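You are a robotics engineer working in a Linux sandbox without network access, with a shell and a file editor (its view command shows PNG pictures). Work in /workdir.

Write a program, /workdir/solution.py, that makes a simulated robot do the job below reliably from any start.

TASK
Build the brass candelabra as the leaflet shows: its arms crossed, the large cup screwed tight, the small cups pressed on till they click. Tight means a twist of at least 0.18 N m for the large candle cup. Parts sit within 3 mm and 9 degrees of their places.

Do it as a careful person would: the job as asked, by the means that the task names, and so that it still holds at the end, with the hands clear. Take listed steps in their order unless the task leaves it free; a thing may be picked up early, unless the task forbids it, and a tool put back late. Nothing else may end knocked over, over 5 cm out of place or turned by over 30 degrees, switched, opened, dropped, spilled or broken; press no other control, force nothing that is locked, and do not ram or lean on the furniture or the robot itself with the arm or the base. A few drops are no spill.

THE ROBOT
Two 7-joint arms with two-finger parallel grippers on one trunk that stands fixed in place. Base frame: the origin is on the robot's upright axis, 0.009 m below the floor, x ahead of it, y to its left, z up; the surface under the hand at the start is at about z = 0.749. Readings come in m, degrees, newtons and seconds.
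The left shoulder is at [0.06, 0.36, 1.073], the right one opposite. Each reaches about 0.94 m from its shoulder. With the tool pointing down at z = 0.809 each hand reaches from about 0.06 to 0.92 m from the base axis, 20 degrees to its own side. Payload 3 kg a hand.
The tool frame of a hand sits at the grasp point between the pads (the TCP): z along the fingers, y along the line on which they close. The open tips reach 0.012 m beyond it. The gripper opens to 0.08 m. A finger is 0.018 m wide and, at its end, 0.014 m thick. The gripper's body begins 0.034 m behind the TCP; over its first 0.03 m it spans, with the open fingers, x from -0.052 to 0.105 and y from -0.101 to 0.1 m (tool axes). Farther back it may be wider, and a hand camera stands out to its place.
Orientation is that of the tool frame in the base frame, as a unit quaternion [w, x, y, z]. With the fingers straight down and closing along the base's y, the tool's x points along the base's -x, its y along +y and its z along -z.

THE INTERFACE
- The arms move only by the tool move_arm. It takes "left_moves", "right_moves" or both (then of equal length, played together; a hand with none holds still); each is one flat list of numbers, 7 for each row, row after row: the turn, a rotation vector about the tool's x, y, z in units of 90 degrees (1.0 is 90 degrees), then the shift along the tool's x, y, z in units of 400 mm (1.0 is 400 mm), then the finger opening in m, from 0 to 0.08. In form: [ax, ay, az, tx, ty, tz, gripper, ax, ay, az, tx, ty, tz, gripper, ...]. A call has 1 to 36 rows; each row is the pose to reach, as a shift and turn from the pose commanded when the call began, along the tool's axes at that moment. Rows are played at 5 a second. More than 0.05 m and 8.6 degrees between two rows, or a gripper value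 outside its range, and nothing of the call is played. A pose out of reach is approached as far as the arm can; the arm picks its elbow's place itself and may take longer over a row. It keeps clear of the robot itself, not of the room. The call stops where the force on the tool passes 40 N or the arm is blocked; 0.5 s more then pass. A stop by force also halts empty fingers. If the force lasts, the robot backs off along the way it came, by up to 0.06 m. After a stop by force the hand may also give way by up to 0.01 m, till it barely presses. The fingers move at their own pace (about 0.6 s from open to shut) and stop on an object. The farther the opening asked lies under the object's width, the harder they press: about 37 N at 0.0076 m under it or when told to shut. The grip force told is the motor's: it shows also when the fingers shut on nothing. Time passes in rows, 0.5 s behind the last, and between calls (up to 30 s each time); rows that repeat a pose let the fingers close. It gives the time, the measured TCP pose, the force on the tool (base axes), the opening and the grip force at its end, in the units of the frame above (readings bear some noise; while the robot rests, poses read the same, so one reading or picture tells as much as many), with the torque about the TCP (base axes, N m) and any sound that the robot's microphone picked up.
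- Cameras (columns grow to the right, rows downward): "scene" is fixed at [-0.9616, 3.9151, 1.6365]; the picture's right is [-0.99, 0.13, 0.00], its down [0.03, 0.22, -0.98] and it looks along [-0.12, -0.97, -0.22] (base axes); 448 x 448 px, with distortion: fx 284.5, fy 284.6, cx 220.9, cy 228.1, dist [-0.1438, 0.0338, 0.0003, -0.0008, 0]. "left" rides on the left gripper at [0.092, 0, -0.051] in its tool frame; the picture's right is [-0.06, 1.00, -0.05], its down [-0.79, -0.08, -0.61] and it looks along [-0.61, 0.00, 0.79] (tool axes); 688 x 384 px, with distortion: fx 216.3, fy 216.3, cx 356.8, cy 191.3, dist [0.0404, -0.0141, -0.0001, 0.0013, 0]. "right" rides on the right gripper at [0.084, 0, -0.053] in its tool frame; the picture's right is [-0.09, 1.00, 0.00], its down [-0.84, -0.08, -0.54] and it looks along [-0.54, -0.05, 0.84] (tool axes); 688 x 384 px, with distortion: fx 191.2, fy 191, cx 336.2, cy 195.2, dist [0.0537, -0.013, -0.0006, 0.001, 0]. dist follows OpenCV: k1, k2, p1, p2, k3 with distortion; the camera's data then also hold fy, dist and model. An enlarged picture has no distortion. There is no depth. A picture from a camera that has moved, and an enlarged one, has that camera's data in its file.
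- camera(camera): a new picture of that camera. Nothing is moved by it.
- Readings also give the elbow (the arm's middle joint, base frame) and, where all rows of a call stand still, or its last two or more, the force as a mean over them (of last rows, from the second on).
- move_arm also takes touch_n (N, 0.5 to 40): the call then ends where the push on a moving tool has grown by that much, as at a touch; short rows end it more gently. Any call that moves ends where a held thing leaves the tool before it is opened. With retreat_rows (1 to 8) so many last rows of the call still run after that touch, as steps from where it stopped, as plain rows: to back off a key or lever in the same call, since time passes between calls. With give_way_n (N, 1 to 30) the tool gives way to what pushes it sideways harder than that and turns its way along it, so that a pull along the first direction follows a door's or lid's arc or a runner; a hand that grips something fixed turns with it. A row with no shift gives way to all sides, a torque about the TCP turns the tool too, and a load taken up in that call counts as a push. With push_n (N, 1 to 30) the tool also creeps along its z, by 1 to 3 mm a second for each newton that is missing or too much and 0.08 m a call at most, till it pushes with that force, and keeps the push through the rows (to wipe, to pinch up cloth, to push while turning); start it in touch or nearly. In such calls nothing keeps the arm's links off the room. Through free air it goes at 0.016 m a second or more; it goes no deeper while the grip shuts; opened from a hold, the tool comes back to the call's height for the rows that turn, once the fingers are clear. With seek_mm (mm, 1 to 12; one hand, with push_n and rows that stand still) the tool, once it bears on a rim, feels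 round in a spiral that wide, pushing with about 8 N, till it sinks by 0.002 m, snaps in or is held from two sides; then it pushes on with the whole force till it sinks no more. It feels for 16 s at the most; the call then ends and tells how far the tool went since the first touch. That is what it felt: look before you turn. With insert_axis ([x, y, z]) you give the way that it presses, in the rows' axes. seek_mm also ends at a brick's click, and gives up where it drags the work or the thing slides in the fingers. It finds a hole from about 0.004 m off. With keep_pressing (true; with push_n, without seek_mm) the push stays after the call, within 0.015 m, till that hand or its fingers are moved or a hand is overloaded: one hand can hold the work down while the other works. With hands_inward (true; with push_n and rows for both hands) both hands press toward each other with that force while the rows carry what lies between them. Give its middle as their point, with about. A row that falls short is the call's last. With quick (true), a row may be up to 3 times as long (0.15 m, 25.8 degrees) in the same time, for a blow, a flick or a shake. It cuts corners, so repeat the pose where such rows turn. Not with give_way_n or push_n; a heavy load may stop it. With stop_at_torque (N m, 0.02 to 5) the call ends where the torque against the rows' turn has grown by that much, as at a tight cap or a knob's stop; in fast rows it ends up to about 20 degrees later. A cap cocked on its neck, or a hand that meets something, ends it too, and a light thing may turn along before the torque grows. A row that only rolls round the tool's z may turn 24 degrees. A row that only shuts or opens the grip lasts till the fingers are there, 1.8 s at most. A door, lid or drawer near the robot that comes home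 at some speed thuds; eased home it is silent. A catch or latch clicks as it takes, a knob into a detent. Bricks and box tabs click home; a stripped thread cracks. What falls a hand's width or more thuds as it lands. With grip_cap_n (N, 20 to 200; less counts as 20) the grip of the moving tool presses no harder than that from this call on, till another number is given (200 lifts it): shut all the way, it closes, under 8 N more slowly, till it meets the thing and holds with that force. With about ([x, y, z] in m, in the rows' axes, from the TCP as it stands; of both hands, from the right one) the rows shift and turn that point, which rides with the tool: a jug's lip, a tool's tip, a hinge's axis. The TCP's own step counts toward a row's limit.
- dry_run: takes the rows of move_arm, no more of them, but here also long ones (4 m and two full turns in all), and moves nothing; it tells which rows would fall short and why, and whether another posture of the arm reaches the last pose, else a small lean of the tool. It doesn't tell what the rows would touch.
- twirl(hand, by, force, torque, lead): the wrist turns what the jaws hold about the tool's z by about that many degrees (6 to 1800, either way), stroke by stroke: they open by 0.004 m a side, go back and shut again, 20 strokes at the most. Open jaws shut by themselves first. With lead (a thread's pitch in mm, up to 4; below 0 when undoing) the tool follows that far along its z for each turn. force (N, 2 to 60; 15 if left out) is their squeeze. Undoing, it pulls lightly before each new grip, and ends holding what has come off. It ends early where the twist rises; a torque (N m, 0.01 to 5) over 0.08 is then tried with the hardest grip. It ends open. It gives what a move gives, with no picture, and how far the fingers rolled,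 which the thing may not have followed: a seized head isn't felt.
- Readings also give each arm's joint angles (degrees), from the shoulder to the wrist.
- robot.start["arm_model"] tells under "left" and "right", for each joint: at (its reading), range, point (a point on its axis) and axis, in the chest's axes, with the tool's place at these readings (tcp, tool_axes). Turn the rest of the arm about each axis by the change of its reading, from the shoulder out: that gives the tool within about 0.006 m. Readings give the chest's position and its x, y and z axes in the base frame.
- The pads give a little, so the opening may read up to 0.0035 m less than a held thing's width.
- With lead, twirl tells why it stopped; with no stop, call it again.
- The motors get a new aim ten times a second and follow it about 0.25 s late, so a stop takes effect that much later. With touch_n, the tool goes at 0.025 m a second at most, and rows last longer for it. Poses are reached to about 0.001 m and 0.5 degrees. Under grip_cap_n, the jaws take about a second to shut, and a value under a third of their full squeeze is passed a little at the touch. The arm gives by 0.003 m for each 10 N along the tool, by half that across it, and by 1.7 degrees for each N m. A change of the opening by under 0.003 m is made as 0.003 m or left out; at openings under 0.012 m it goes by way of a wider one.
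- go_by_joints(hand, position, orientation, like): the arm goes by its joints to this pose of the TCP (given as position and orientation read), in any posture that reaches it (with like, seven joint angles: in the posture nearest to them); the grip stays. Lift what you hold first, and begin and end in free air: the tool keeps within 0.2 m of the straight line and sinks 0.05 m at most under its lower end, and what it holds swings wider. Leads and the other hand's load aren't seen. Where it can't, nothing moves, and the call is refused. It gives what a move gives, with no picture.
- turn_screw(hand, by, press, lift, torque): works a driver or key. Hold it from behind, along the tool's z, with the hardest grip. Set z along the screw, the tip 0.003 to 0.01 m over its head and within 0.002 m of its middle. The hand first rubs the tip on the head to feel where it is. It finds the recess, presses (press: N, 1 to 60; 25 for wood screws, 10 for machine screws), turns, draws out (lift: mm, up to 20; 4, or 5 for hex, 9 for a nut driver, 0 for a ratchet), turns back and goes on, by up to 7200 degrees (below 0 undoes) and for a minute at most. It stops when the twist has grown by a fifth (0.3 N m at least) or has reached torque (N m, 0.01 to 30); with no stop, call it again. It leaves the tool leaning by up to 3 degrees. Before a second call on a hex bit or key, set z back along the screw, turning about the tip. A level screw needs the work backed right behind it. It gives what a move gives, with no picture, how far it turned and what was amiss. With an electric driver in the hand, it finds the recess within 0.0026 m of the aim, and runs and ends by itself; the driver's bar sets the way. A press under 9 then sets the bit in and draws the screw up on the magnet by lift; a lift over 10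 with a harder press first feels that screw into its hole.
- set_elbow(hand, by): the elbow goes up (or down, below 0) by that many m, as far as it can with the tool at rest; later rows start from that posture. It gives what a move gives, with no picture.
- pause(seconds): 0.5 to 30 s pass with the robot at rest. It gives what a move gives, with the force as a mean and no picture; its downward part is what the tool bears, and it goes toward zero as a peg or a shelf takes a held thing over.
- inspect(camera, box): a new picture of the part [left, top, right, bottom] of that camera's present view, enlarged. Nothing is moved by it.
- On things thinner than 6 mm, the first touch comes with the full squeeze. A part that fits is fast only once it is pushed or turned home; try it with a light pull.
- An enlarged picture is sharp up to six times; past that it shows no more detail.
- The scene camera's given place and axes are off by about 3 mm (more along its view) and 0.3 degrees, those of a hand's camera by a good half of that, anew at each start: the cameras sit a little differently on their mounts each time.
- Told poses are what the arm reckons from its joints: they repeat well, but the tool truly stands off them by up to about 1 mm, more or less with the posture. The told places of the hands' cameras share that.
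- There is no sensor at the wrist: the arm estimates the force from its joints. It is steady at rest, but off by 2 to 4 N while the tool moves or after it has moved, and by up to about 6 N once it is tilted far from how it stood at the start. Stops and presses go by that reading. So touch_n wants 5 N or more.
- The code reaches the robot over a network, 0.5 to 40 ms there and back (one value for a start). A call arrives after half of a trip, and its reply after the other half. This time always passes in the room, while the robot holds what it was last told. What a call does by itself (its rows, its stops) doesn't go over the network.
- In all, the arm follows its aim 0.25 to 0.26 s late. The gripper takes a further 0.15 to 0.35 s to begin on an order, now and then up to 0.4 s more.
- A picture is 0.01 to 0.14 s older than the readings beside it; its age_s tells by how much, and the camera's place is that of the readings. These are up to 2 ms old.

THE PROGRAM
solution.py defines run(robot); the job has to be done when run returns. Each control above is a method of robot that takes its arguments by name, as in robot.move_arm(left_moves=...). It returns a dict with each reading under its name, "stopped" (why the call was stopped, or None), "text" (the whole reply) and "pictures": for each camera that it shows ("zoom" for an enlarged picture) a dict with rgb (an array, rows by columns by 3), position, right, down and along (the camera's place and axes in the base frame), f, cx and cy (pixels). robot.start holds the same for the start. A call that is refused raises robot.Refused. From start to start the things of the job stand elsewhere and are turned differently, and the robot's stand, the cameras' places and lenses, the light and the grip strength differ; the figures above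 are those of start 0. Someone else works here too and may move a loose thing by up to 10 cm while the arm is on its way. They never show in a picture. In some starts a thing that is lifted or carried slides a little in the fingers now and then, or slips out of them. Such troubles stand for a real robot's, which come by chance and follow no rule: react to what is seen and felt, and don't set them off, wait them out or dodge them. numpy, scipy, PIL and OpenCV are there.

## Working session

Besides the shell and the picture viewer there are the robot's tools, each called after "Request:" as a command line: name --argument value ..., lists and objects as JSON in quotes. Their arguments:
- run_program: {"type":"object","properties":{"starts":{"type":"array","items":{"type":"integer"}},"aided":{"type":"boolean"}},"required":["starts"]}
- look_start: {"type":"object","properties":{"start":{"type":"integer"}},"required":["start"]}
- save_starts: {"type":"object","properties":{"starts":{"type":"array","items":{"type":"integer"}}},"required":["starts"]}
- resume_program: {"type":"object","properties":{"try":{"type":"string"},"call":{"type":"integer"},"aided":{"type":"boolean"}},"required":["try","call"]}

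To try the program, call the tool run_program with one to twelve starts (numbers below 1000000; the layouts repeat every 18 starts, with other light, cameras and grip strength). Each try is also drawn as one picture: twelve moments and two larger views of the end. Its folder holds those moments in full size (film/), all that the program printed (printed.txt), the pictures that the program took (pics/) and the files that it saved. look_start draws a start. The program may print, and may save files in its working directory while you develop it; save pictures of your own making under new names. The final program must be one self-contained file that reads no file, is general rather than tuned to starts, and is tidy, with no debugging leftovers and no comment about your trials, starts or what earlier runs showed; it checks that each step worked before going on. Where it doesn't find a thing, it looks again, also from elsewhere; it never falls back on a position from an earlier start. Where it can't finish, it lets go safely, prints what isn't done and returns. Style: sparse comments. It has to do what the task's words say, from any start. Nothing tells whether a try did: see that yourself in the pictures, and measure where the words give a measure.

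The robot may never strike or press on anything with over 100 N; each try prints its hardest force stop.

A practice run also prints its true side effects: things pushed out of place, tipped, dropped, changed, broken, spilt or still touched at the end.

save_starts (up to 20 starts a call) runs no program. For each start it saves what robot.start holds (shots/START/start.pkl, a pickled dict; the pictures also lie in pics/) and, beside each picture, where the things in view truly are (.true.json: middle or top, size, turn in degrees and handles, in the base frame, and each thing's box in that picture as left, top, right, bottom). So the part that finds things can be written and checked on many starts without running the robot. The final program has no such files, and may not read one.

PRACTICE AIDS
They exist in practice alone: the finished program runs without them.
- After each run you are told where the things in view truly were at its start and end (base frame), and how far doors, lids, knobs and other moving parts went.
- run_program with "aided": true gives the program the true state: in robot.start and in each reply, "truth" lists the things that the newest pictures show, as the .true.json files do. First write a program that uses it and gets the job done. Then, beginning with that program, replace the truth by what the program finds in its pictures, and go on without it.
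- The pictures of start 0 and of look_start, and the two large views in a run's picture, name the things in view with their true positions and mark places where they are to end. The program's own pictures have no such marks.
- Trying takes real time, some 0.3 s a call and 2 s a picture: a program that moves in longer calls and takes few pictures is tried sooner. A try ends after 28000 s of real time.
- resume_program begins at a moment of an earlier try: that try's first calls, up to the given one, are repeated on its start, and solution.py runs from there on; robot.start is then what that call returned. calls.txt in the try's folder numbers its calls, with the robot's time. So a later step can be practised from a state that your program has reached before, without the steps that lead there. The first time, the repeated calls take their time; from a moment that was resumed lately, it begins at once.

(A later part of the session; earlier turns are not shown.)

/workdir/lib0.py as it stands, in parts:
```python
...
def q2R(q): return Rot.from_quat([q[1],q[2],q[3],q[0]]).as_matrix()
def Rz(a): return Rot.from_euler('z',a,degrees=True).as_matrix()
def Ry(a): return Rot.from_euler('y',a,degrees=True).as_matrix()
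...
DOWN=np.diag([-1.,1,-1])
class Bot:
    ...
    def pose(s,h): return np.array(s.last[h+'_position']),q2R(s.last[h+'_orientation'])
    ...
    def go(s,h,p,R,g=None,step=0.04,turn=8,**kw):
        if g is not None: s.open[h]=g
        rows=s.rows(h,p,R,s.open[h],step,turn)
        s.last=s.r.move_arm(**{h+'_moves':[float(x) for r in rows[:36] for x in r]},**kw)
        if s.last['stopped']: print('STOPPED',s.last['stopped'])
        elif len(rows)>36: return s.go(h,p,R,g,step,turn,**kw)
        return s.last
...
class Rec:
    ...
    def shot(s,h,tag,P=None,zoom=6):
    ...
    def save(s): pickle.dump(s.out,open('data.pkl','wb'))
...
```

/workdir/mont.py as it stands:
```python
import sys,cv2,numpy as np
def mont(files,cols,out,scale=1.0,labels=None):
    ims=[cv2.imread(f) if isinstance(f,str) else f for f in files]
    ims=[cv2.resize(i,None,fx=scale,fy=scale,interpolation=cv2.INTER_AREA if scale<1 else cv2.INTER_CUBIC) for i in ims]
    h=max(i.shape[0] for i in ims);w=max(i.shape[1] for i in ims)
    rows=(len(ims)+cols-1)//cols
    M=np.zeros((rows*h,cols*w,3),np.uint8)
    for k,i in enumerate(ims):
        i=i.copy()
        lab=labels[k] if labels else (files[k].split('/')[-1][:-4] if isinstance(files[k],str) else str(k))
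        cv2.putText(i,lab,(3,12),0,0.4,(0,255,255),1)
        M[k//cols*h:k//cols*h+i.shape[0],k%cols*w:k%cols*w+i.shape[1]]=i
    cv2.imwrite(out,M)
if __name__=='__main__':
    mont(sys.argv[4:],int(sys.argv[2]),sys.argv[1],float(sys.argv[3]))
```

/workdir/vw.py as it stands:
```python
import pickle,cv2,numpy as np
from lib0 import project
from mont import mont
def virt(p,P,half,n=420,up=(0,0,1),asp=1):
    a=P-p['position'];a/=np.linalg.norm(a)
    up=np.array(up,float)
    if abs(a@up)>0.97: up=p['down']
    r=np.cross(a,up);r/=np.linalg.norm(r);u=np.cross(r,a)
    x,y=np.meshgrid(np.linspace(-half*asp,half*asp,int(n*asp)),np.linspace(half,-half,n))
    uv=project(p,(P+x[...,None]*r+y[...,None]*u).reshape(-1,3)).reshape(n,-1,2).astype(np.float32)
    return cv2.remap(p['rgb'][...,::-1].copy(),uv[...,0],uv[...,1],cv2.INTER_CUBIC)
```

View /workdir/v/a.png

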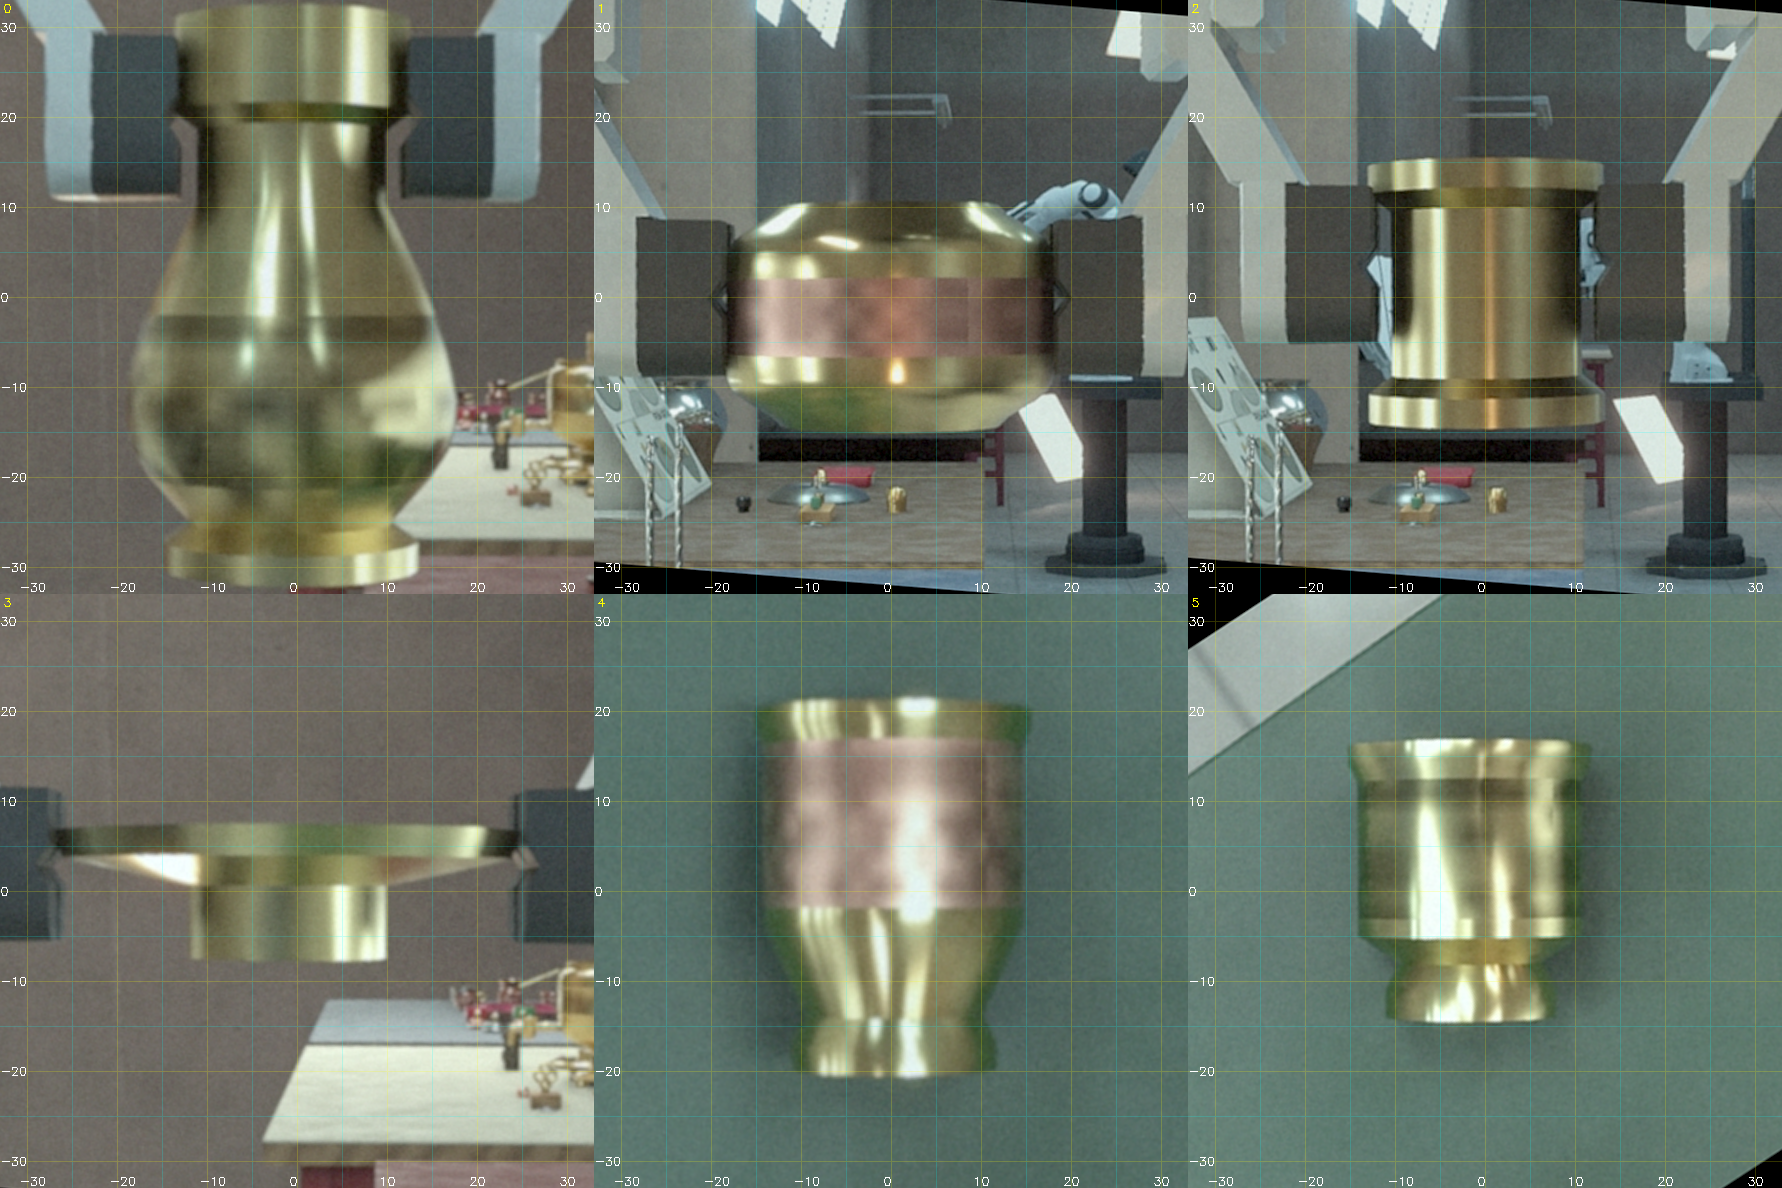

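View /workdir/v/b.png

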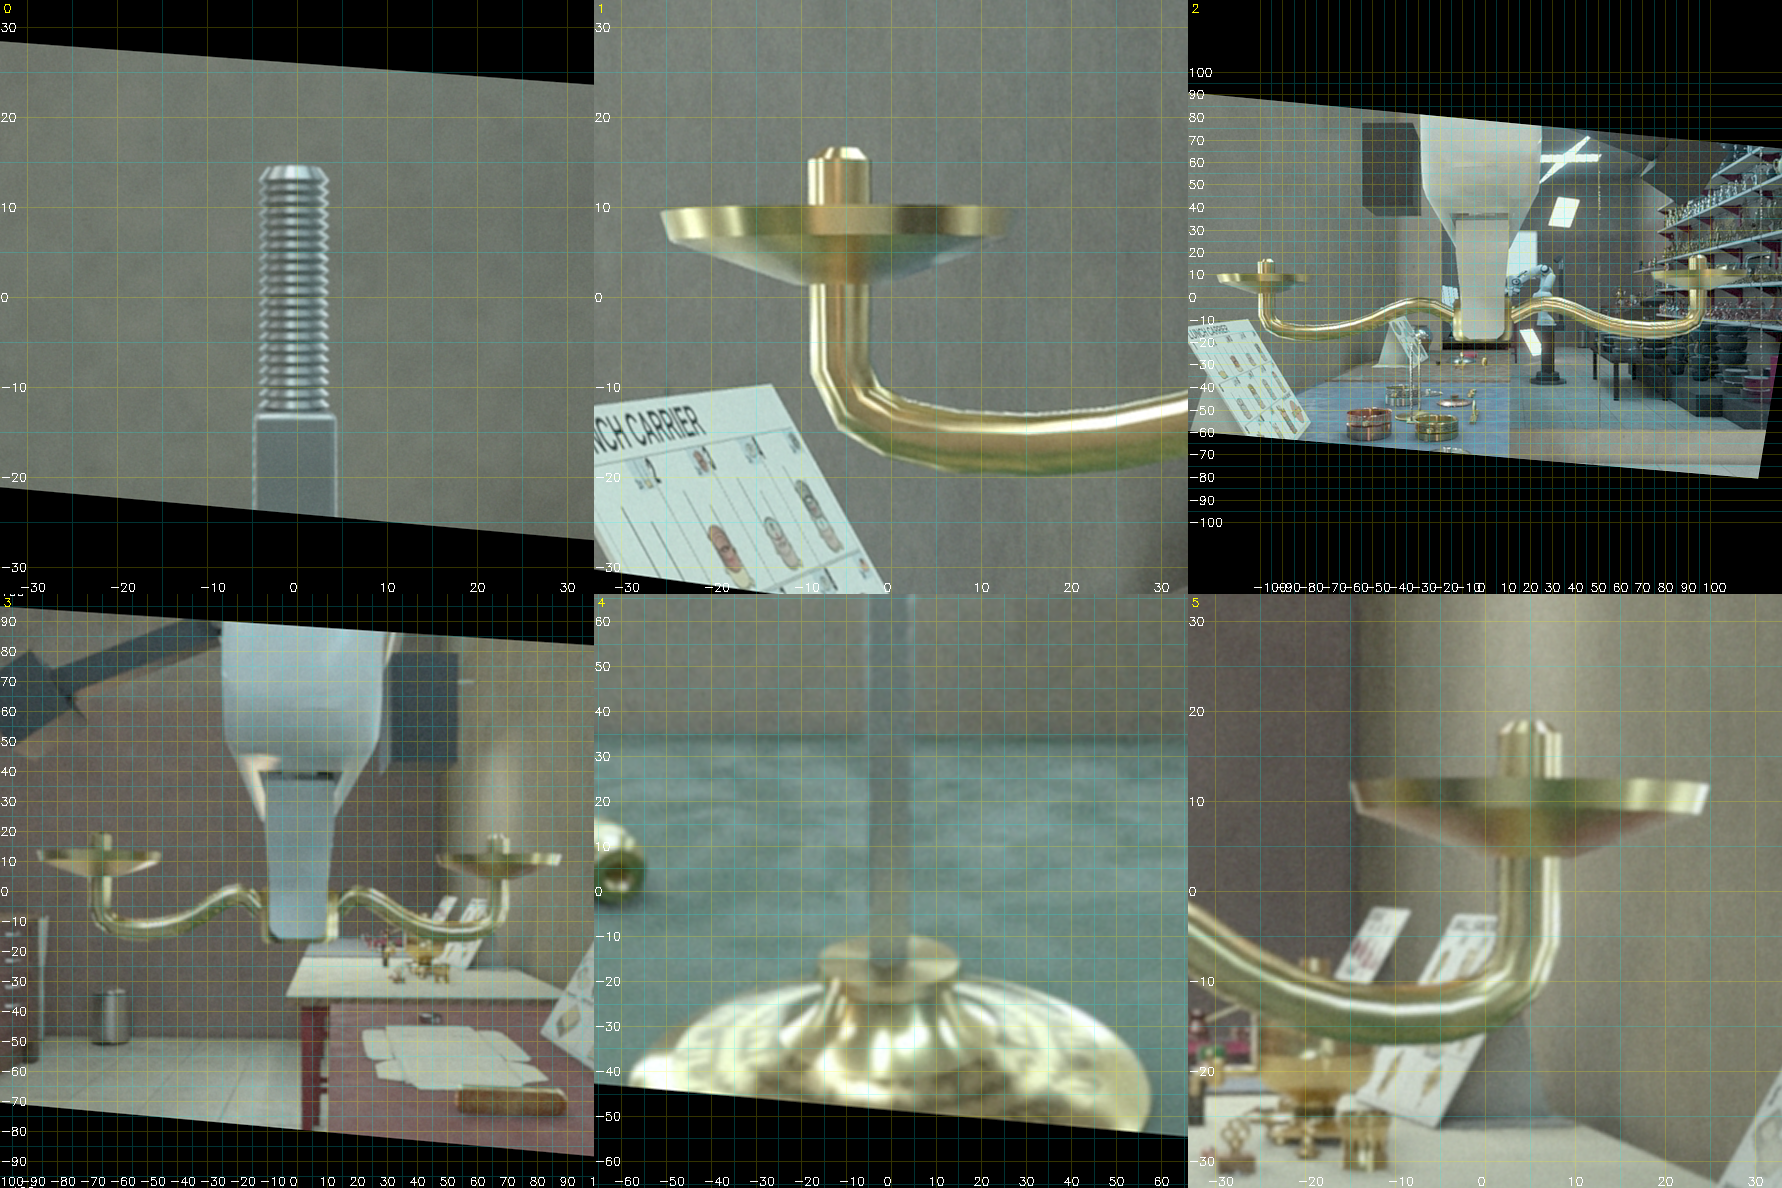

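```bash
cd /workdir; python3 - <<'E'
from lib0 import *
for s in range(18):
    d=pickle.load(open(f'shots/{s}/start.pkl','rb'))
    o=''
    for h in ('left','right'):
        R=q2R(d[h+'_orientation']);c=d['pictures'][h]
        a=R.T@c['along']
        o+=f"{np.round(R.T@(c['position']-d[h+'_position']),3)} {np.degrees(np.arctan2(-a[0],a[2])):.0f} f{c['f']:.0f}   "
    print(s,o)
E
cat > exp4.py <<'E'
def brief(tag,r,h):
    ex=[l for l in r['text'].split('\n') if not l.startswith(('left_','right_','chest','time')) and 'joints allow' not in l]
    print(tag,r['time'],r[h+'_position'],r[h+'_contact_force'],r[h+'_wrist_torque'],r[h+'_opening'],r[h+'_gripper_force'],'|',r['stopped'],'|',ex)
def run(robot):
    b=Bot(robot); rec=Rec(robot,b)
    T=robot.start['truth']; S=1.05e-3; z0=0.749
    get=lambda n:[t for t in T if n in t['name']][0]
    def show(h,*ns):
        p=rec.shot(h,'full')
        for t in p['truth']:
            if any(n in t['name'] for n in ns): print('   ',t['name'],t['centre'],t['yaw'],t['tilt'],t['foot_top_z'])
    try:
      home={'left':[0.45,0.4,1.1],'right':[0.45,-0.4,1.1]}
      for h in home: b.go(h,home[h],DOWN)
      F=np.array(get('foot')['centre']); tip=z0+206*S
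      for n,gz,seat,yaw2 in (('tall',59,30,0),('ball',18,90,0),('long',14.5,114,3),('spool',20,132,0),('short c',14.5,160,-87),('pan',15,178,0)):
        t=get(n); c=np.array(t['centre']); h,o,s=('left','right',1) if c[1]>0 else ('right','left',-1)
        yaw=(t['yaw']+90)%180-90 if 'arm' in t['name'] else 0
        z=z0+gz*S; R=Rz(yaw)@DOWN
        b.go(h,[c[0],c[1],1.05],R,0.075 if 'pan' in n else 0.055)
        b.go(h,[c[0],c[1],z+0.03],R); b.go(h,[c[0],c[1],z],R,step=0.01)
        r=b.go(h,[c[0],c[1],z],R,0.0); brief(n+' grip',r,h)
        r=b.go(h,[c[0],c[1],1.06],R)
        R=Rz(yaw2)@DOWN
        b.go(h,[F[0],F[1],1.06],R); b.go(h,[F[0],F[1],tip+gz*S+0.006],R,step=0.01); r=b.go(h,[F[0],F[1],tip+gz*S+0.004],R,step=0.01); brief(n+' over',r,h)
        rec.shot(h,n+' over',np.r_[F[:2],tip],2)
        zt=max(tip-0.03,z0+(seat+gz)*S)
        r=b.go(h,[F[0],F[1],zt],R,step=0.004,touch_n=7); brief(n+' down',r,h)
        if r['stopped'] and r[h+'_position'][2]>zt+0.003:
            r=b.last=robot.move_arm(**{h+'_moves':[0,0,0,0,0,0,0]*3},push_n=8,seek_mm=3); brief(n+' seek',r,h)
            p,_=b.pose(h); r=b.go(h,[p[0],p[1],zt],R,step=0.004,touch_n=7); brief(n+' down',r,h)
        p,_=b.pose(h)
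        r=b.go(h,p,R,0.075 if 'pan' in n else 0.055); brief(n+' open',r,h)
        r=b.go(h,[p[0],p[1],1.06],R); brief(n+' up',r,h); show(h,n,'foot')
        b.go(h,home[h],DOWN,0.08)
    finally: rec.save()
E
cat lib0.py exp4.py > solution.py
```

```text
0 [ 0.092 -0.    -0.052] 38 f216   [ 0.084  0.001 -0.053] 33 f191   
1 [ 0.086 -0.004 -0.053] 31 f209   [ 0.084  0.006 -0.051] 31 f205   
2 [ 0.088 -0.001 -0.051] 35 f271   [ 0.081  0.002 -0.048] 34 f226   
3 [ 0.086 -0.005 -0.053] 38 f203   [ 0.085  0.004 -0.054] 35 f281   
4 [ 0.086 -0.005 -0.054] 38 f190   [ 0.091 -0.004 -0.052] 36 f264   
5 [ 0.084  0.005 -0.051] 35 f184   [ 0.09  -0.001 -0.051] 39 f277   
6 [ 0.081  0.002 -0.05 ] 35 f184   [ 0.083  0.003 -0.049] 34 f207   
7 [ 0.088 -0.003 -0.053] 35 f286   [ 0.09   0.001 -0.051] 34 f253   
8 [ 0.088  0.006 -0.052] 30 f188   [ 0.086  0.005 -0.051] 33 f174   
9 [ 0.09   0.002 -0.052] 38 f250   [ 0.091 -0.001 -0.054] 32 f229   
10 [ 0.089  0.004 -0.054] 36 f214   [ 0.088 -0.    -0.049] 35 f241   
11 [ 0.092  0.004 -0.055] 39 f254   [ 0.086 -0.003 -0.049] 34 f225   
12 [ 0.087  0.005 -0.052] 33 f191   [ 0.089  0.004 -0.049] 38 f202   
13 [ 0.092  0.004 -0.053] 37 f189   [ 0.087  0.003 -0.055] 32 f188   
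14 [ 0.088  0.003 -0.05 ] 39 f197   [ 0.083 -0.005 -0.052] 32 f257   
15 [ 0.087  0.001 -0.05 ] 39 f171   [ 0.083 -0.003 -0.05 ] 31 f183   
16 [ 0.089 -0.005 -0.055] 34 f190   [ 0.09   0.002 -0.049] 38 f171   
17 [ 0.082  0.006 -0.051] 38 f242   [ 0.087  0.004 -0.051] 38 f205   
```

Request:
run_program --starts '[0]' --aided true

```text
start 0: the program ran to its end; ended at 181 s after 90 calls; force stops 3, the hardest at 56 N; side effects: none; picture: runs/006_start0/film.png
truly, at the start (base frame, m): tall stem piece middle [0.795, 0.15, 0.781], turned -1.0 degrees; copper-banded stem ball middle [0.494, -0.164, 0.762], turned 162.0 degrees; long candelabra arm middle [0.736, -0.415, 0.768], turned 101.0 degrees; short stem spool middle [0.548, -0.29, 0.764], turned -101.0 degrees; short candelabra arm middle [0.746, 0.342, 0.768], turned -109.0 degrees; drip pan middle [0.55, 0.057, 0.757], turned -128.0 degrees; large candle cup middle [0.63, -0.119, 0.765], turned -10.0 degrees; small candle cup middle [0.484, 0.09, 0.762], turned -128.0 degrees; small candle cup middle [0.715, -0.226, 0.762], turned 44.0 degrees; small candle cup middle [0.505, -0.025, 0.762], turned -104.0 degrees; small candle cup middle [0.807, 0.093, 0.762], turned 118.0 degrees; candelabra foot middle [0.66, -0.011, 0.857], turned -87.0 degrees; candelabra leaflet middle [0.953, -0.398, 0.878], turned -108.0 degrees
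truly, at the end (base frame, m): tall stem piece middle [0.66, -0.01, 0.814], turned 0.0 degrees; copper-banded stem ball middle [0.661, -0.01, 0.858], turned 163.0 degrees; long candelabra arm middle [0.66, -0.01, 0.889], turned -171.0 degrees; short stem spool middle [0.66, -0.009, 0.904], turned -94.0 degrees; short candelabra arm middle [0.562, -0.119, 0.768], turned -130.0 degrees; drip pan middle [0.55, 0.057, 0.757], turned -128.0 degrees; large candle cup middle [0.599, -0.108, 0.765], turned 147.0 degrees; small candle cup middle [0.484, 0.09, 0.762], turned -128.0 degrees; small candle cup middle [0.715, -0.226, 0.762], turned 44.0 degrees; small candle cup middle [0.505, -0.025, 0.762], turned -104.0 degrees; small candle cup middle [0.807, 0.093, 0.762], turned 118.0 degrees
 stop); the commanded pose is now the measured one
pan grip 149.4 [0.5552, 0.0496, 0.8599] [-4.0, 1.7, 6.6] [-0.49, -0.2, -0.01] 0.0577 2.9 | stopped in row 2 (left hand): the force on the tool passed its limit at 56 N (the readings are from after the stop); the commanded pose is now the measured one | ['stops so far: 3, the hardest at 56 N', 'stopped in row 2 (left hand): the force on the tool passed its limit at 56 N (the readings are from after the stop); the commanded pose is now the measured one']
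pan over 156.1 [0.6599, -0.011, 0.9852] [-2.0, 0.6, 0.3] [-0.04, -0.11, -0.05] 0.0 28.8 | None | ['stops so far: 3, the hardest at 56 N']
STOPPED stopped in row 5 (left hand): the force on the tool changed by as much as was asked; the commanded pose now lies on the row's line, as far along as the tool got
pan down 157.6 [0.6604, -0.011, 0.9772] [-1.8, 0.0, 0.6] [0.02, -0.04, 0.02] 0.0 28.8 | stopped in row 5 (left hand): the force on the tool changed by as much as was asked; the commanded pose now lies on the row's line, as far along as the tool got | ['stops so far: 3, the hardest at 56 N', "stopped in row 5 (left hand): the force on the tool changed by as much as was asked; the commanded pose now lies on the row's line, as far along as the tool got"]
pan seek 174.7 [0.6633, -0.0112, 0.9772] [-1.8, 2.0, 8.1] [0.33, 0.05, 0.06] 0.0 28.8 | None | ['the left tool went since the first touch: [0.003, -0.0001, 0.0]', 'stops so far: 3, the hardest at 56 N']
STOPPED stopped in row 3 (left hand): the force on the tool changed by as much as was asked; the commanded pose now lies on the row's line, as far along as the tool got
pan down 175.7 [0.6633, -0.0116, 0.9772] [-0.9, 0.5, 2.8] [0.2, -0.09, 0.03] 0.0 28.8 | stopped in row 3 (left hand): the force on the tool changed by as much as was asked; the commanded pose now lies on the row's line, as far along as the tool got | ['stops so far: 3, the hardest at 56 N', "stopped in row 3 (left hand): the force on the tool changed by as much as was asked; the commanded pose now lies on the row's line, as far along as the tool got"]
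pan open 177.0 [0.6627, -0.0128, 0.9768] [-1.5, -1.3, 1.2] [0.28, -0.13, -0.03] 0.0751 0.0 | None | ['stops so far: 3, the hardest at 56 N']
pan up 178.1 [0.6634, -0.0102, 1.0601] [-3.0, -0.7, -0.3] [0.2, -0.36, 0.18] 0.0751 0.1 | None | ['stops so far: 3, the hardest at 56 N']
    drip pan [0.55, 0.057, 0.757] -128.0 0 [0.749, 0.764]
    candelabra foot [0.66, -0.01, 0.857] -86.0 0 [0.749, 0.965]
```

```bash
cd /workdir; grep -v STOPPED runs/006_start0/printed.txt | sed -e 's/stopped in row [0-9]* ([a-z ]*): the force on the tool changed[^|"]*/TOUCH/g' | cut -c1-260 | head -48; python3 - <<'E'
from vw import *
D=pickle.load(open('runs/006_start0/data.pkl','rb'))['pics']
ims=[cv2.rotate(p['rgb'][...,::-1][:,150:540],cv2.ROTATE_180) for p in D]
mont(ims,6,'v/a.png',0.7,[f"{i} {p['tag'][-22:]}" for i,p in enumerate(D)])
E
```

```text
tall grip 12.0 [0.7947, 0.1497, 0.8106] [-1.5, -0.8, 0.5] [0.11, -0.09, -0.04] 0.0258 36.7 | None | []
tall over 17.6 [0.6607, -0.0104, 1.0312] [-1.0, -1.2, -2.4] [0.07, -0.16, -0.02] 0.0258 36.6 | None | []
tall down 23.0 [0.6597, -0.0109, 0.9354] [-0.6, 0.4, -0.5] [0.11, -0.14, 0.04] 0.0258 36.9 | None | []
tall open 24.2 [0.6596, -0.0102, 0.9352] [-0.1, -0.1, 1.4] [0.18, -0.06, 0.01] 0.0548 0.0 | None | ['heard: thud']
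tall up 25.6 [0.6597, -0.011, 1.0598] [-1.4, -0.7, -0.7] [-0.02, -0.08, -0.14] 0.0548 0.1 | None | []
    tall stem piece [0.66, -0.011, 0.814] 0.0 0 [0.783, 0.846]
    candelabra foot [0.66, -0.011, 0.857] -87.0 0 [0.749, 0.965]
ball grip 35.0 [0.4941, -0.1642, 0.768] [-0.4, -0.2, 1.0] [0.02, -0.02, 0.03] 0.0374 36.9 | None | []
ball over 41.9 [0.66, -0.0117, 0.9881] [-0.3, 0.6, -2.6] [0.03, 0.07, 0.02] 0.0374 36.3 | None | []
ball down 45.2 [0.6603, -0.0104, 0.9346] [-1.0, -1.8, -1.4] [0.12, 0.06, 0.18] 0.0374 36.9 | None | []
ball open 46.5 [0.6603, -0.0105, 0.9351] [-0.2, -0.7, 0.4] [0.1, 0.03, 0.11] 0.0554 0.0 | None | []
ball up 47.8 [0.6601, -0.011, 1.0595] [0.4, -0.2, -1.6] [0.17, 0.18, -0.05] 0.0554 0.1 | None | []
    copper-banded stem ball [0.661, -0.01, 0.858] 163.0 0 [0.846, 0.871]
    candelabra foot [0.66, -0.011, 0.857] -87.0 0 [0.749, 0.965]
long grip 57.9 [0.7357, -0.4152, 0.7637] [-1.7, -2.9, -1.0] [0.53, -0.13, -0.01] 0.0262 37.3 | None | []
long over 65.7 [0.66, -0.0117, 0.9845] [-1.1, 0.9, -2.8] [-0.07, -0.11, 0.08] 0.0262 37.3 | None | []
long down 68.8 [0.6597, -0.011, 0.9348] [0.3, -0.6, -3.2] [0.25, -0.14, 0.08] 0.0262 36.8 | None | []
long open 70.0 [0.6597, -0.0108, 0.935] [-1.3, 0.0, -1.5] [0.18, -0.15, 0.02] 0.0551 0.0 | None | []
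long up 71.4 [0.6604, -0.0109, 1.0599] [-0.6, -0.4, -1.0] [0.11, -0.07, -0.02] 0.0551 0.0 | None | []
    long candelabra arm [0.66, -0.01, 0.889] -177.0 0 [0.87, 0.908]
    candelabra foot [0.66, -0.011, 0.857] -87.0 0 [0.749, 0.965]
spool grip 82.5 [0.548, -0.2902, 0.7703] [0.5, -1.3, -0.5] [0.19, -0.04, 0.08] 0.0256 36.8 | None | []
spool over 90.4 [0.6597, -0.0111, 0.9901] [-0.1, -0.1, -0.8] [0.01, -0.16, 0.13] 0.0254 37.0 | None | []
spool down 93.9 [0.66, -0.0106, 0.9354] [0.1, -1.4, -2.2] [0.23, 0.05, 0.15] 0.0254 37.2 | None | []
spool open 95.1 [0.6601, -0.0106, 0.9355] [-0.5, -1.0, -1.5] [0.19, -0.01, 0.12] 0.0554 0.0 | None | []
spool up 96.5 [0.6594, -0.0113, 1.0602] [0.7, -0.7, -1.6] [0.14, 0.1, -0.11] 0.0554 0.2 | None | []
    short stem spool [0.66, -0.011, 0.904] -99.0 0 [0.89, 0.919]
    candelabra foot [0.66, -0.011, 0.857] -87.0 0 [0.749, 0.965]
short c grip 106.3 [0.7459, 0.3415, 0.7634] [-0.9, 0.5, 0.5] [-0.03, 0.04, -0.06] 0.0089 37.1 | None | []
short c over 116.1 [0.6604, -0.0108, 0.9846] [-2.1, -1.4, -0.4] [0.25, -0.11, 0.05] 0.0074 36.9 | None | []
short c down 117.5 [0.6599, -0.0109, 0.9766] [-1.8, -0.5, 1.0] [0.17, -0.18, 0.06] 0.0074 36.9 | TOUCH| ["TOUCH"]
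short c seek 134.6 [0.6598, -0.0107, 0.9766] [3.9, -3.5, 6.4] [0.29, -0.3, -0.08] 0.0074 37.1 | None | ['the left tool went since the first touch: [-0.0001, 0.0003, 0.0]']
short c down 135.7 [0.6598, -0.0105, 0.9766] [-2.2, -1.2, -1.0] [0.28, -0.25, -0.05] 0.0074 37.6 | TOUCH| ["TOUCH"]
short c open 137.1 [0.6598, -0.0108, 0.9759] [-3.5, -0.7, 0.8] [0.13, -0.31, 0.03] 0.0547 0.0 | None | ['heard: thud']
short c up 138.2 [0.6599, -0.0104, 1.0601] [-2.5, -1.1, -1.1] [0.17, -0.2, -0.13] 0.0547 0.0 | None | []
    short candelabra arm [0.562, -0.119, 0.768] -130.0 1 [0.748, 0.788]
    candelabra foot [0.66, -0.011, 0.857] -87.0 0 [0.749, 0.965]
pan grip 149.4 [0.5552, 0.0496, 0.8599] [-4.0, 1.7, 6.6] [-0.49, -0.2, -0.01] 0.0577 2.9 | stopped in row 2 (left hand): the force on the tool passed its limit at 56 N (the readings are from after the stop); the commanded pose is now the measured one | ['stops
pan over 156.1 [0.6599, -0.011, 0.9852] [-2.0, 0.6, 0.3] [-0.04, -0.11, -0.05] 0.0 28.8 | None | ['stops so far: 3, the hardest at 56 N']
pan down 157.6 [0.6604, -0.011, 0.9772] [-1.8, 0.0, 0.6] [0.02, -0.04, 0.02] 0.0 28.8 | TOUCH| ['stops so far: 3, the hardest at 56 N', "TOUCH"]
pan seek 174.7 [0.6633, -0.0112, 0.9772] [-1.8, 2.0, 8.1] [0.33, 0.05, 0.06] 0.0 28.8 | None | ['the left tool went since the first touch: [0.003, -0.0001, 0.0]', 'stops so far: 3, the hardest at 56 N']
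pan down 175.7 [0.6633, -0.0116, 0.9772] [-0.9, 0.5, 2.8] [0.2, -0.09, 0.03] 0.0 28.8 | TOUCH| ['stops so far: 3, the hardest at 56 N', "TOUCH"]
pan open 177.0 [0.6627, -0.0128, 0.9768] [-1.5, -1.3, 1.2] [0.28, -0.13, -0.03] 0.0751 0.0 | None | ['stops so far: 3, the hardest at 56 N']
pan up 178.1 [0.6634, -0.0102, 1.0601] [-3.0, -0.7, -0.3] [0.2, -0.36, 0.18] 0.0751 0.1 | None | ['stops so far: 3, the hardest at 56 N']
    drip pan [0.55, 0.057, 0.757] -128.0 0 [0.749, 0.764]
    candelabra foot [0.66, -0.01, 0.857] -86.0 0 [0.749, 0.965]
```

View /workdir/v/a.png

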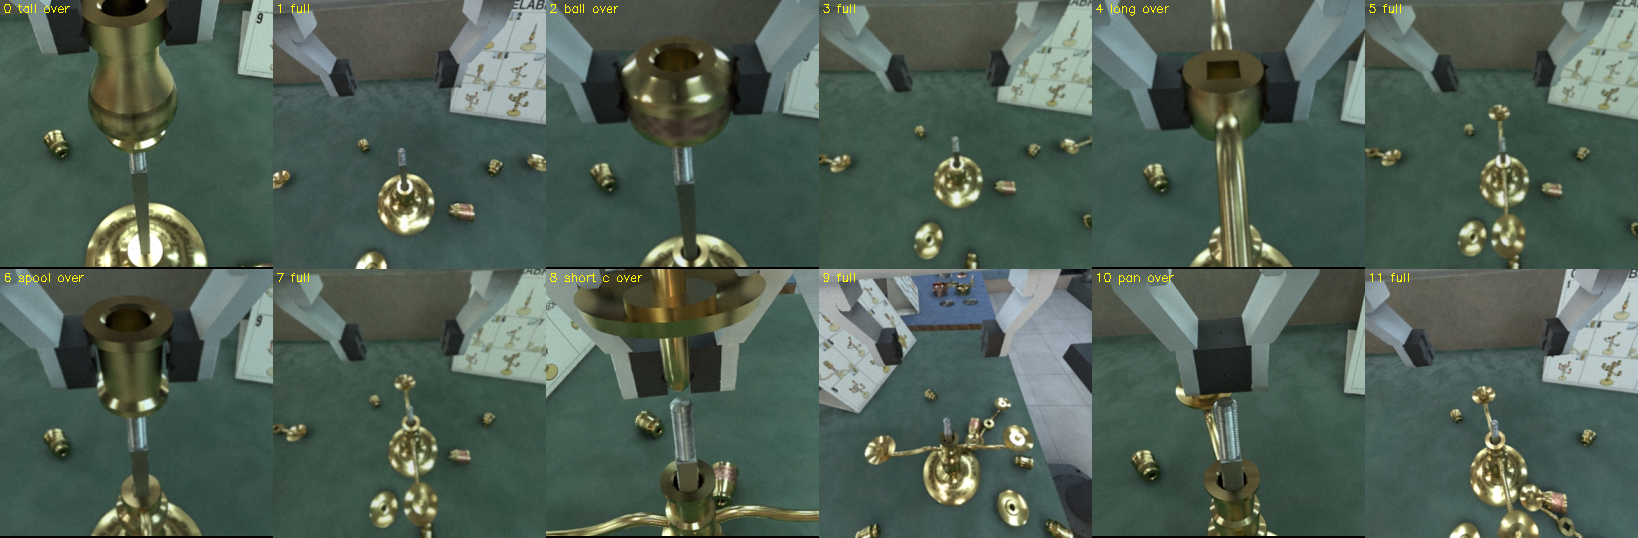

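```bash
cd /workdir
cat >> lib0.py <<'E'
def brief(tag,r,h):
    ex=[l[:150] for l in r['text'].split('\n') if not l.startswith(('left_','right_','chest','time','stopped in','stops so')) and 'joints allow' not in l]
    print(tag,r['time'],r[h+'_position'],r[h+'_contact_force'],r[h+'_wrist_torque'],r[h+'_opening'],r[h+'_gripper_force'],'|',(r['stopped'] or '')[:90],'|',ex)
E
sed -i "s/print('STOPPED',s.last\['stopped'\])/pass/" lib0.py
cat > exp5.py <<'E'
def run(robot):
    b=Bot(robot); rec=Rec(robot,b)
    T=robot.start['truth']; S=1.02e-3; z0=0.7383
    get=lambda n:[t for t in T if n in t['name']][0]
    def show(h,*ns):
        p=rec.shot(h,'full')
        for t in p['truth']:
            if any(n in t['name'] for n in ns): print('   ',t['name'],t['centre'],t['yaw'],t['tilt'],t['foot_top_z'])
        return p['truth']
    def fresh(h,t):
        return min([u for u in robot.camera(camera=h)['truth'] if u['name']==t['name']],key=lambda u:np.linalg.norm(np.subtract(u['centre'],t['centre'])))
    def pick(h,t,gz,op=0.055):
        c=t['centre'];yaw=(t['yaw']+90)%180-90 if 'arm' in t['name'] else 0
        b.go(h,[c[0],c[1],1.05],Rz(yaw)@DOWN,op); z=z0+gz*S
        for k in (0.08,0.04):
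            b.go(h,[c[0],c[1],z+k],Rz(yaw)@DOWN); t=fresh(h,t); c=t['centre'];yaw=(t['yaw']+90)%180-90 if 'arm' in t['name'] else 0
        R=Rz(yaw)@DOWN
        b.go(h,[c[0],c[1],z+0.03],R); b.go(h,[c[0],c[1],z],R,step=0.01)
        r=b.go(h,[c[0],c[1],z],R,0.0); brief(t['name']+' grip',r,h)
        b.go(h,[c[0],c[1],1.06],R)
    try:
      home={'left':[0.4,0.5,1.1],'right':[0.4,-0.4,1.1]}
      for h in home: b.go(h,home[h],DOWN)
      h='right'
      b.go(h,[0.5,-0.36,1.0],Rz(90)@DOWN,0.03)
      for t,hh in ((0,0.025),(-20,0.03),(-30,0.04),(-45,0.07),(40,0.03),(50,0.035),(60,0.045),(70,0.055)):
        R=Rz(90)@Ry(t)@DOWN
        b.go(h,[0.5,-0.36,z0+0.09],R);b.go(h,[0.5,-0.36,z0+hh],R); r=b.go(h,[0.5,-0.36,z0+0.005],R,step=0.001,touch_n=6); brief(f'hull {t}',r,h); print(r[h+'_joint angles'])
        b.go(h,[0.5,-0.36,z0+0.09],R)
      b.go(h,[0.5,-0.36,1.05],Rz(50)@DOWN,0.05)
      t=get('large');c=np.array(t['centre'])
      b.go(h,[c[0],c[1],1.05],Rz(50)@DOWN)
      R=Rz(50)@Ry(-20)@DOWN
      b.go(h,c+[0,0,0.08],R); t=fresh(h,t);c=np.array(t['centre']);yaw=t['yaw']+90;R=Rz(yaw)@Ry(-20)@DOWN
      g=c+Rz(yaw)@[-0.009,0,0]-R[:,2]*0.003
      b.go(h,g+[0,0,0.04],R); r=b.go(h,g,R,step=0.004,touch_n=7); brief('lying',r,h); r=b.go(h,g,R,0); brief('lying grip',r,h)
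      b.go(h,g+[0,0,0.15],R); b.go(h,[0.4,-0.36,0.9],R); R=Rz(90)@Ry(60)@DOWN; b.go(h,[0.5,-0.36,0.85],R); b.go(h,[0.5,-0.36,z0+0.045],R)
      r=b.go(h,[0.5,-0.36,z0+0.025],R,step=0.001,touch_n=6); brief('stand',r,h); show(h,'large'); p,_=b.pose(h); r=b.go(h,p,R,0.06); brief('open',r,h); b.go(h,p+[0,0,0.1],R); t=[u for u in show(h,'large') if 'large' in u['name']][0]
      b.go(h,home[h],DOWN); big=t
      F=np.array(get('foot')['centre']); tip=z0+206*S
      # tall piece, tilted
      h='left'; t=get('tall'); c=np.array(t['centre']); R=Rz(90)@Ry(45)@DOWN
      b.go(h,[c[0],c[1],1.05],R,0.06); b.go(h,[c[0],c[1],z0+0.1],R); t=fresh(h,t); c=np.array(t['centre']); g=np.r_[c[:2],z0+55*S]-R[:,2]*0.003
      b.go(h,g+[0,0,0.03],R); r=b.go(h,g,R,step=0.004,touch_n=7); r=b.go(h,g,R,0); brief('tall grip',r,h);print(r[h+'_joint angles']); b.go(h,np.r_[g[:2],1.04],R)
      g=np.r_[F[:2],tip+60*S]-R[:,2]*0.003; b.go(h,np.r_[g[:2],1.04],R); b.go(h,g,R,step=0.01); show(h,'tall','foot')
      r=b.go(h,np.r_[g[:2],z0+90*S],R,step=0.003,touch_n=6); brief('tall down',r,h); rec.shot(h,'full'); rec.shot('right','full',b.pose(h)[0],3); p,_=b.pose(h)
      r=b.go(h,p,R,0.06); brief('open',r,h); b.go(h,np.r_[p[:2],1.05],R); show(h,'tall','foot'); b.go(h,home[h],DOWN)
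      for n,gz,seat,yaw2 in (('ball',18,92,0),('long',14.5,116,-40),('spool',20,134,0),('short c',14.5,162,50),('pan',15,180,0)):
        t=get(n); c=np.array(t['centre']); h='left' if c[1]>0.1 else 'right'
        pick(h,t,gz,0.075 if 'pan' in n else 0.055)
        R=Rz(yaw2)@DOWN
        b.go(h,[F[0],F[1],1.06],R); F=np.array(fresh(h,get('foot'))['centre']); b.go(h,[F[0],F[1],tip+gz*S+0.006],R,step=0.01); r=b.go(h,[F[0],F[1],tip+gz*S+0.004],R,step=0.01)
        zt=max(tip-0.05,z0+(seat+gz-3)*S)
        r=b.go(h,[F[0],F[1],zt],R,step=0.002,touch_n=6); brief(n+' down',r,h)
        p,_=b.pose(h)
        r=b.go(h,p,R,0.075 if 'pan' in n else 0.055); brief(n+' open',r,h)
        r=b.go(h,[p[0],p[1],1.06],R); show(h,n,'foot')
        b.go(h,home[h],DOWN,0.08)
      h='right'; pick(h,big,33); R=Rz(45)@DOWN
      b.go(h,[F[0],F[1],1.06],R); show(h,'large','foot'); b.go(h,[F[0],F[1],tip+33*S+0.006],R,step=0.01); b.go(h,[F[0],F[1],tip+33*S+0.004],R,step=0.01)
      r=b.go(h,[F[0],F[1],tip+15*S],R,step=0.001,touch_n=6); brief('cup touch',r,h); show(h,'large','foot')
      for k in range(4):
        r=b.last=robot.twirl(hand=h,by=1080,torque=0.25,lead=1.25); brief('twirl',r,h); show(h,'large','foot')
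        if r['stopped']: break
      p,R=b.pose(h); b.go(h,p,R,0.06); b.go(h,p+[0,0,0.1],R); b.go(h,home[h],DOWN)
    finally: rec.save()
E
cat lib0.py exp5.py > solution.py
```

```text
(no output)
```

Request:
run_program --starts '[12]' --aided true

```text
start 12: the program ran to its end; ended at 367 s after 181 calls; force stops 1, the hardest at 40 N; side effects: none; picture: runs/007_start12/film.png
truly, at the start (base frame, m): tall stem piece middle [0.547, 0.229, 0.769], turned 69.0 degrees; copper-banded stem ball middle [0.342, 0.316, 0.751], turned -146.0 degrees; long candelabra arm middle [0.41, 0.484, 0.757], turned -177.0 degrees; short stem spool middle [0.44, -0.233, 0.753], turned 101.0 degrees; short candelabra arm middle [0.39, -0.058, 0.757], turned -145.0 degrees; drip pan middle [0.493, 0.308, 0.746], turned 61.0 degrees; large candle cup middle [0.338, 0.016, 0.753], turned -40.0 degrees; small candle cup middle [0.354, 0.371, 0.754], turned -107.0 degrees; small candle cup middle [0.634, 0.381, 0.754], turned 131.0 degrees; small candle cup middle [0.371, -0.137, 0.754], turned 42.0 degrees; small candle cup middle [0.55, -0.217, 0.754], turned -67.0 degrees; candelabra leaflet middle [0.745, -0.129, 0.871], turned -83.0 degrees; candelabra foot middle [0.472, 0.098, 0.843], turned -130.0 degrees
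truly, at the end (base frame, m): tall stem piece middle [0.472, 0.1, 0.802], turned 63.0 degrees; copper-banded stem ball middle [0.472, 0.1, 0.844], turned -149.0 degrees; long candelabra arm middle [0.472, 0.1, 0.875], turned 138.0 degrees; short stem spool middle [0.472, 0.099, 0.889], turned 100.0 degrees; short candelabra arm middle [0.472, 0.1, 0.921], turned -133.0 degrees; drip pan middle [0.471, 0.1, 0.929], turned 61.0 degrees; large candle cup middle [0.472, 0.1, 0.961], turned -152.0 degrees; small candle cup middle [0.355, 0.373, 0.754], turned -109.0 degrees; small candle cup middle [0.634, 0.381, 0.754], turned 131.0 degrees; small candle cup middle [0.371, -0.137, 0.754], turned 42.0 degrees; small candle cup middle [0.55, -0.217, 0.754], turned -67.0 degrees
09.1 [0.4403, -0.2322, 0.7579] [-0.1, 0.0, -0.4] [0.04, -0.03, 0.11] 0.025 44.6 |  | []
spool down 224.2 [0.4715, 0.0988, 0.9145] [-0.3, 0.6, 0.4] [-0.15, -0.12, 0.18] 0.025 43.8 | stopped in row 32 (right hand): the force on the tool changed by as much as was asked; the | []
spool open 225.5 [0.4704, 0.0987, 0.9144] [-0.3, -0.2, -0.1] [-0.09, -0.01, 0.23] 0.055 0.0 |  | []
    short stem spool [0.471, 0.099, 0.889] 102.0 0 [0.875, 0.904]
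    candelabra foot [0.471, 0.099, 0.843] -130.0 0 [0.738, 0.948]
short candelabra arm grip 238.3 [0.3908, -0.0581, 0.7539] [1.1, 2.7, 0.1] [-0.27, 0.1, 0.07] 0.0253 43.9 |  | []
short c down 251.3 [0.4713, 0.0993, 0.9186] [-0.5, 0.2, 0.7] [-0.08, -0.13, 0.2] 0.0253 43.8 | stopped in row 26 (right hand): the force on the tool changed by as much as was asked; the | []
short c open 252.5 [0.4715, 0.0994, 0.9186] [-1.4, -0.3, 1.0] [-0.03, -0.13, 0.15] 0.0554 0.0 |  | []
    short candelabra arm [0.471, 0.099, 0.921] -130.0 0 [0.902, 0.94]
    candelabra foot [0.471, 0.099, 0.843] -130.0 0 [0.738, 0.948]
drip pan grip 267.3 [0.493, 0.3095, 0.7543] [1.6, 2.0, 1.5] [-0.11, 0.4, -0.01] 0.0515 44.3 |  | ['the left forearm leant on something, up to 17 N']
pan down 280.9 [0.472, 0.0998, 0.9375] [2.1, -0.2, 0.0] [0.23, 0.36, 0.17] 0.0515 44.1 | stopped in row 17 (left hand): the force on the tool changed by as much as was asked; the  | []
pan open 282.2 [0.4721, 0.0998, 0.9375] [2.0, -0.1, -0.1] [0.21, 0.37, 0.17] 0.0755 0.1 |  | []
    drip pan [0.471, 0.1, 0.929] 61.0 0 [0.922, 0.936]
    candelabra foot [0.472, 0.1, 0.843] -132.0 0 [0.738, 0.948]
large candle cup grip 294.8 [0.4994, -0.3572, 0.7719] [0.0, -0.2, 0.9] [-0.03, -0.02, 0.2] 0.0291 44.3 |  | []
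    large candle cup [0.471, 0.099, 1.045] 45.0 0 [1.025, 1.066]
    candelabra foot [0.472, 0.1, 0.843] -132.0 0 [0.738, 0.948]
cup touch 307.0 [0.4723, 0.0998, 0.9747] [0.6, 0.7, -2.5] [-0.31, -0.2, 0.15] 0.0291 44.3 | stopped in row 13 (right hand): the force on the tool changed by as much as was asked; the | []
    large candle cup [0.472, 0.1, 0.962] 45.0 0 [0.941, 0.982]
    candelabra foot [0.472, 0.1, 0.843] -132.0 0 [0.738, 0.948]
twirl 360.5 [0.4727, 0.0994, 0.9756] [0.0, -0.2, 2.1] [-0.07, -0.01, -0.01] 0.0298 17.5 | the arm has no room for the strokes | ['fingers rolled: 200.0', 'strokes: 8', 'stopped: the arm has no room for the strokes']
    large candle cup [0.472, 0.1, 0.961] -152.0 0 [0.941, 0.981]
    candelabra foot [0.472, 0.1, 0.843] -132.0 0 [0.738, 0.948]
```

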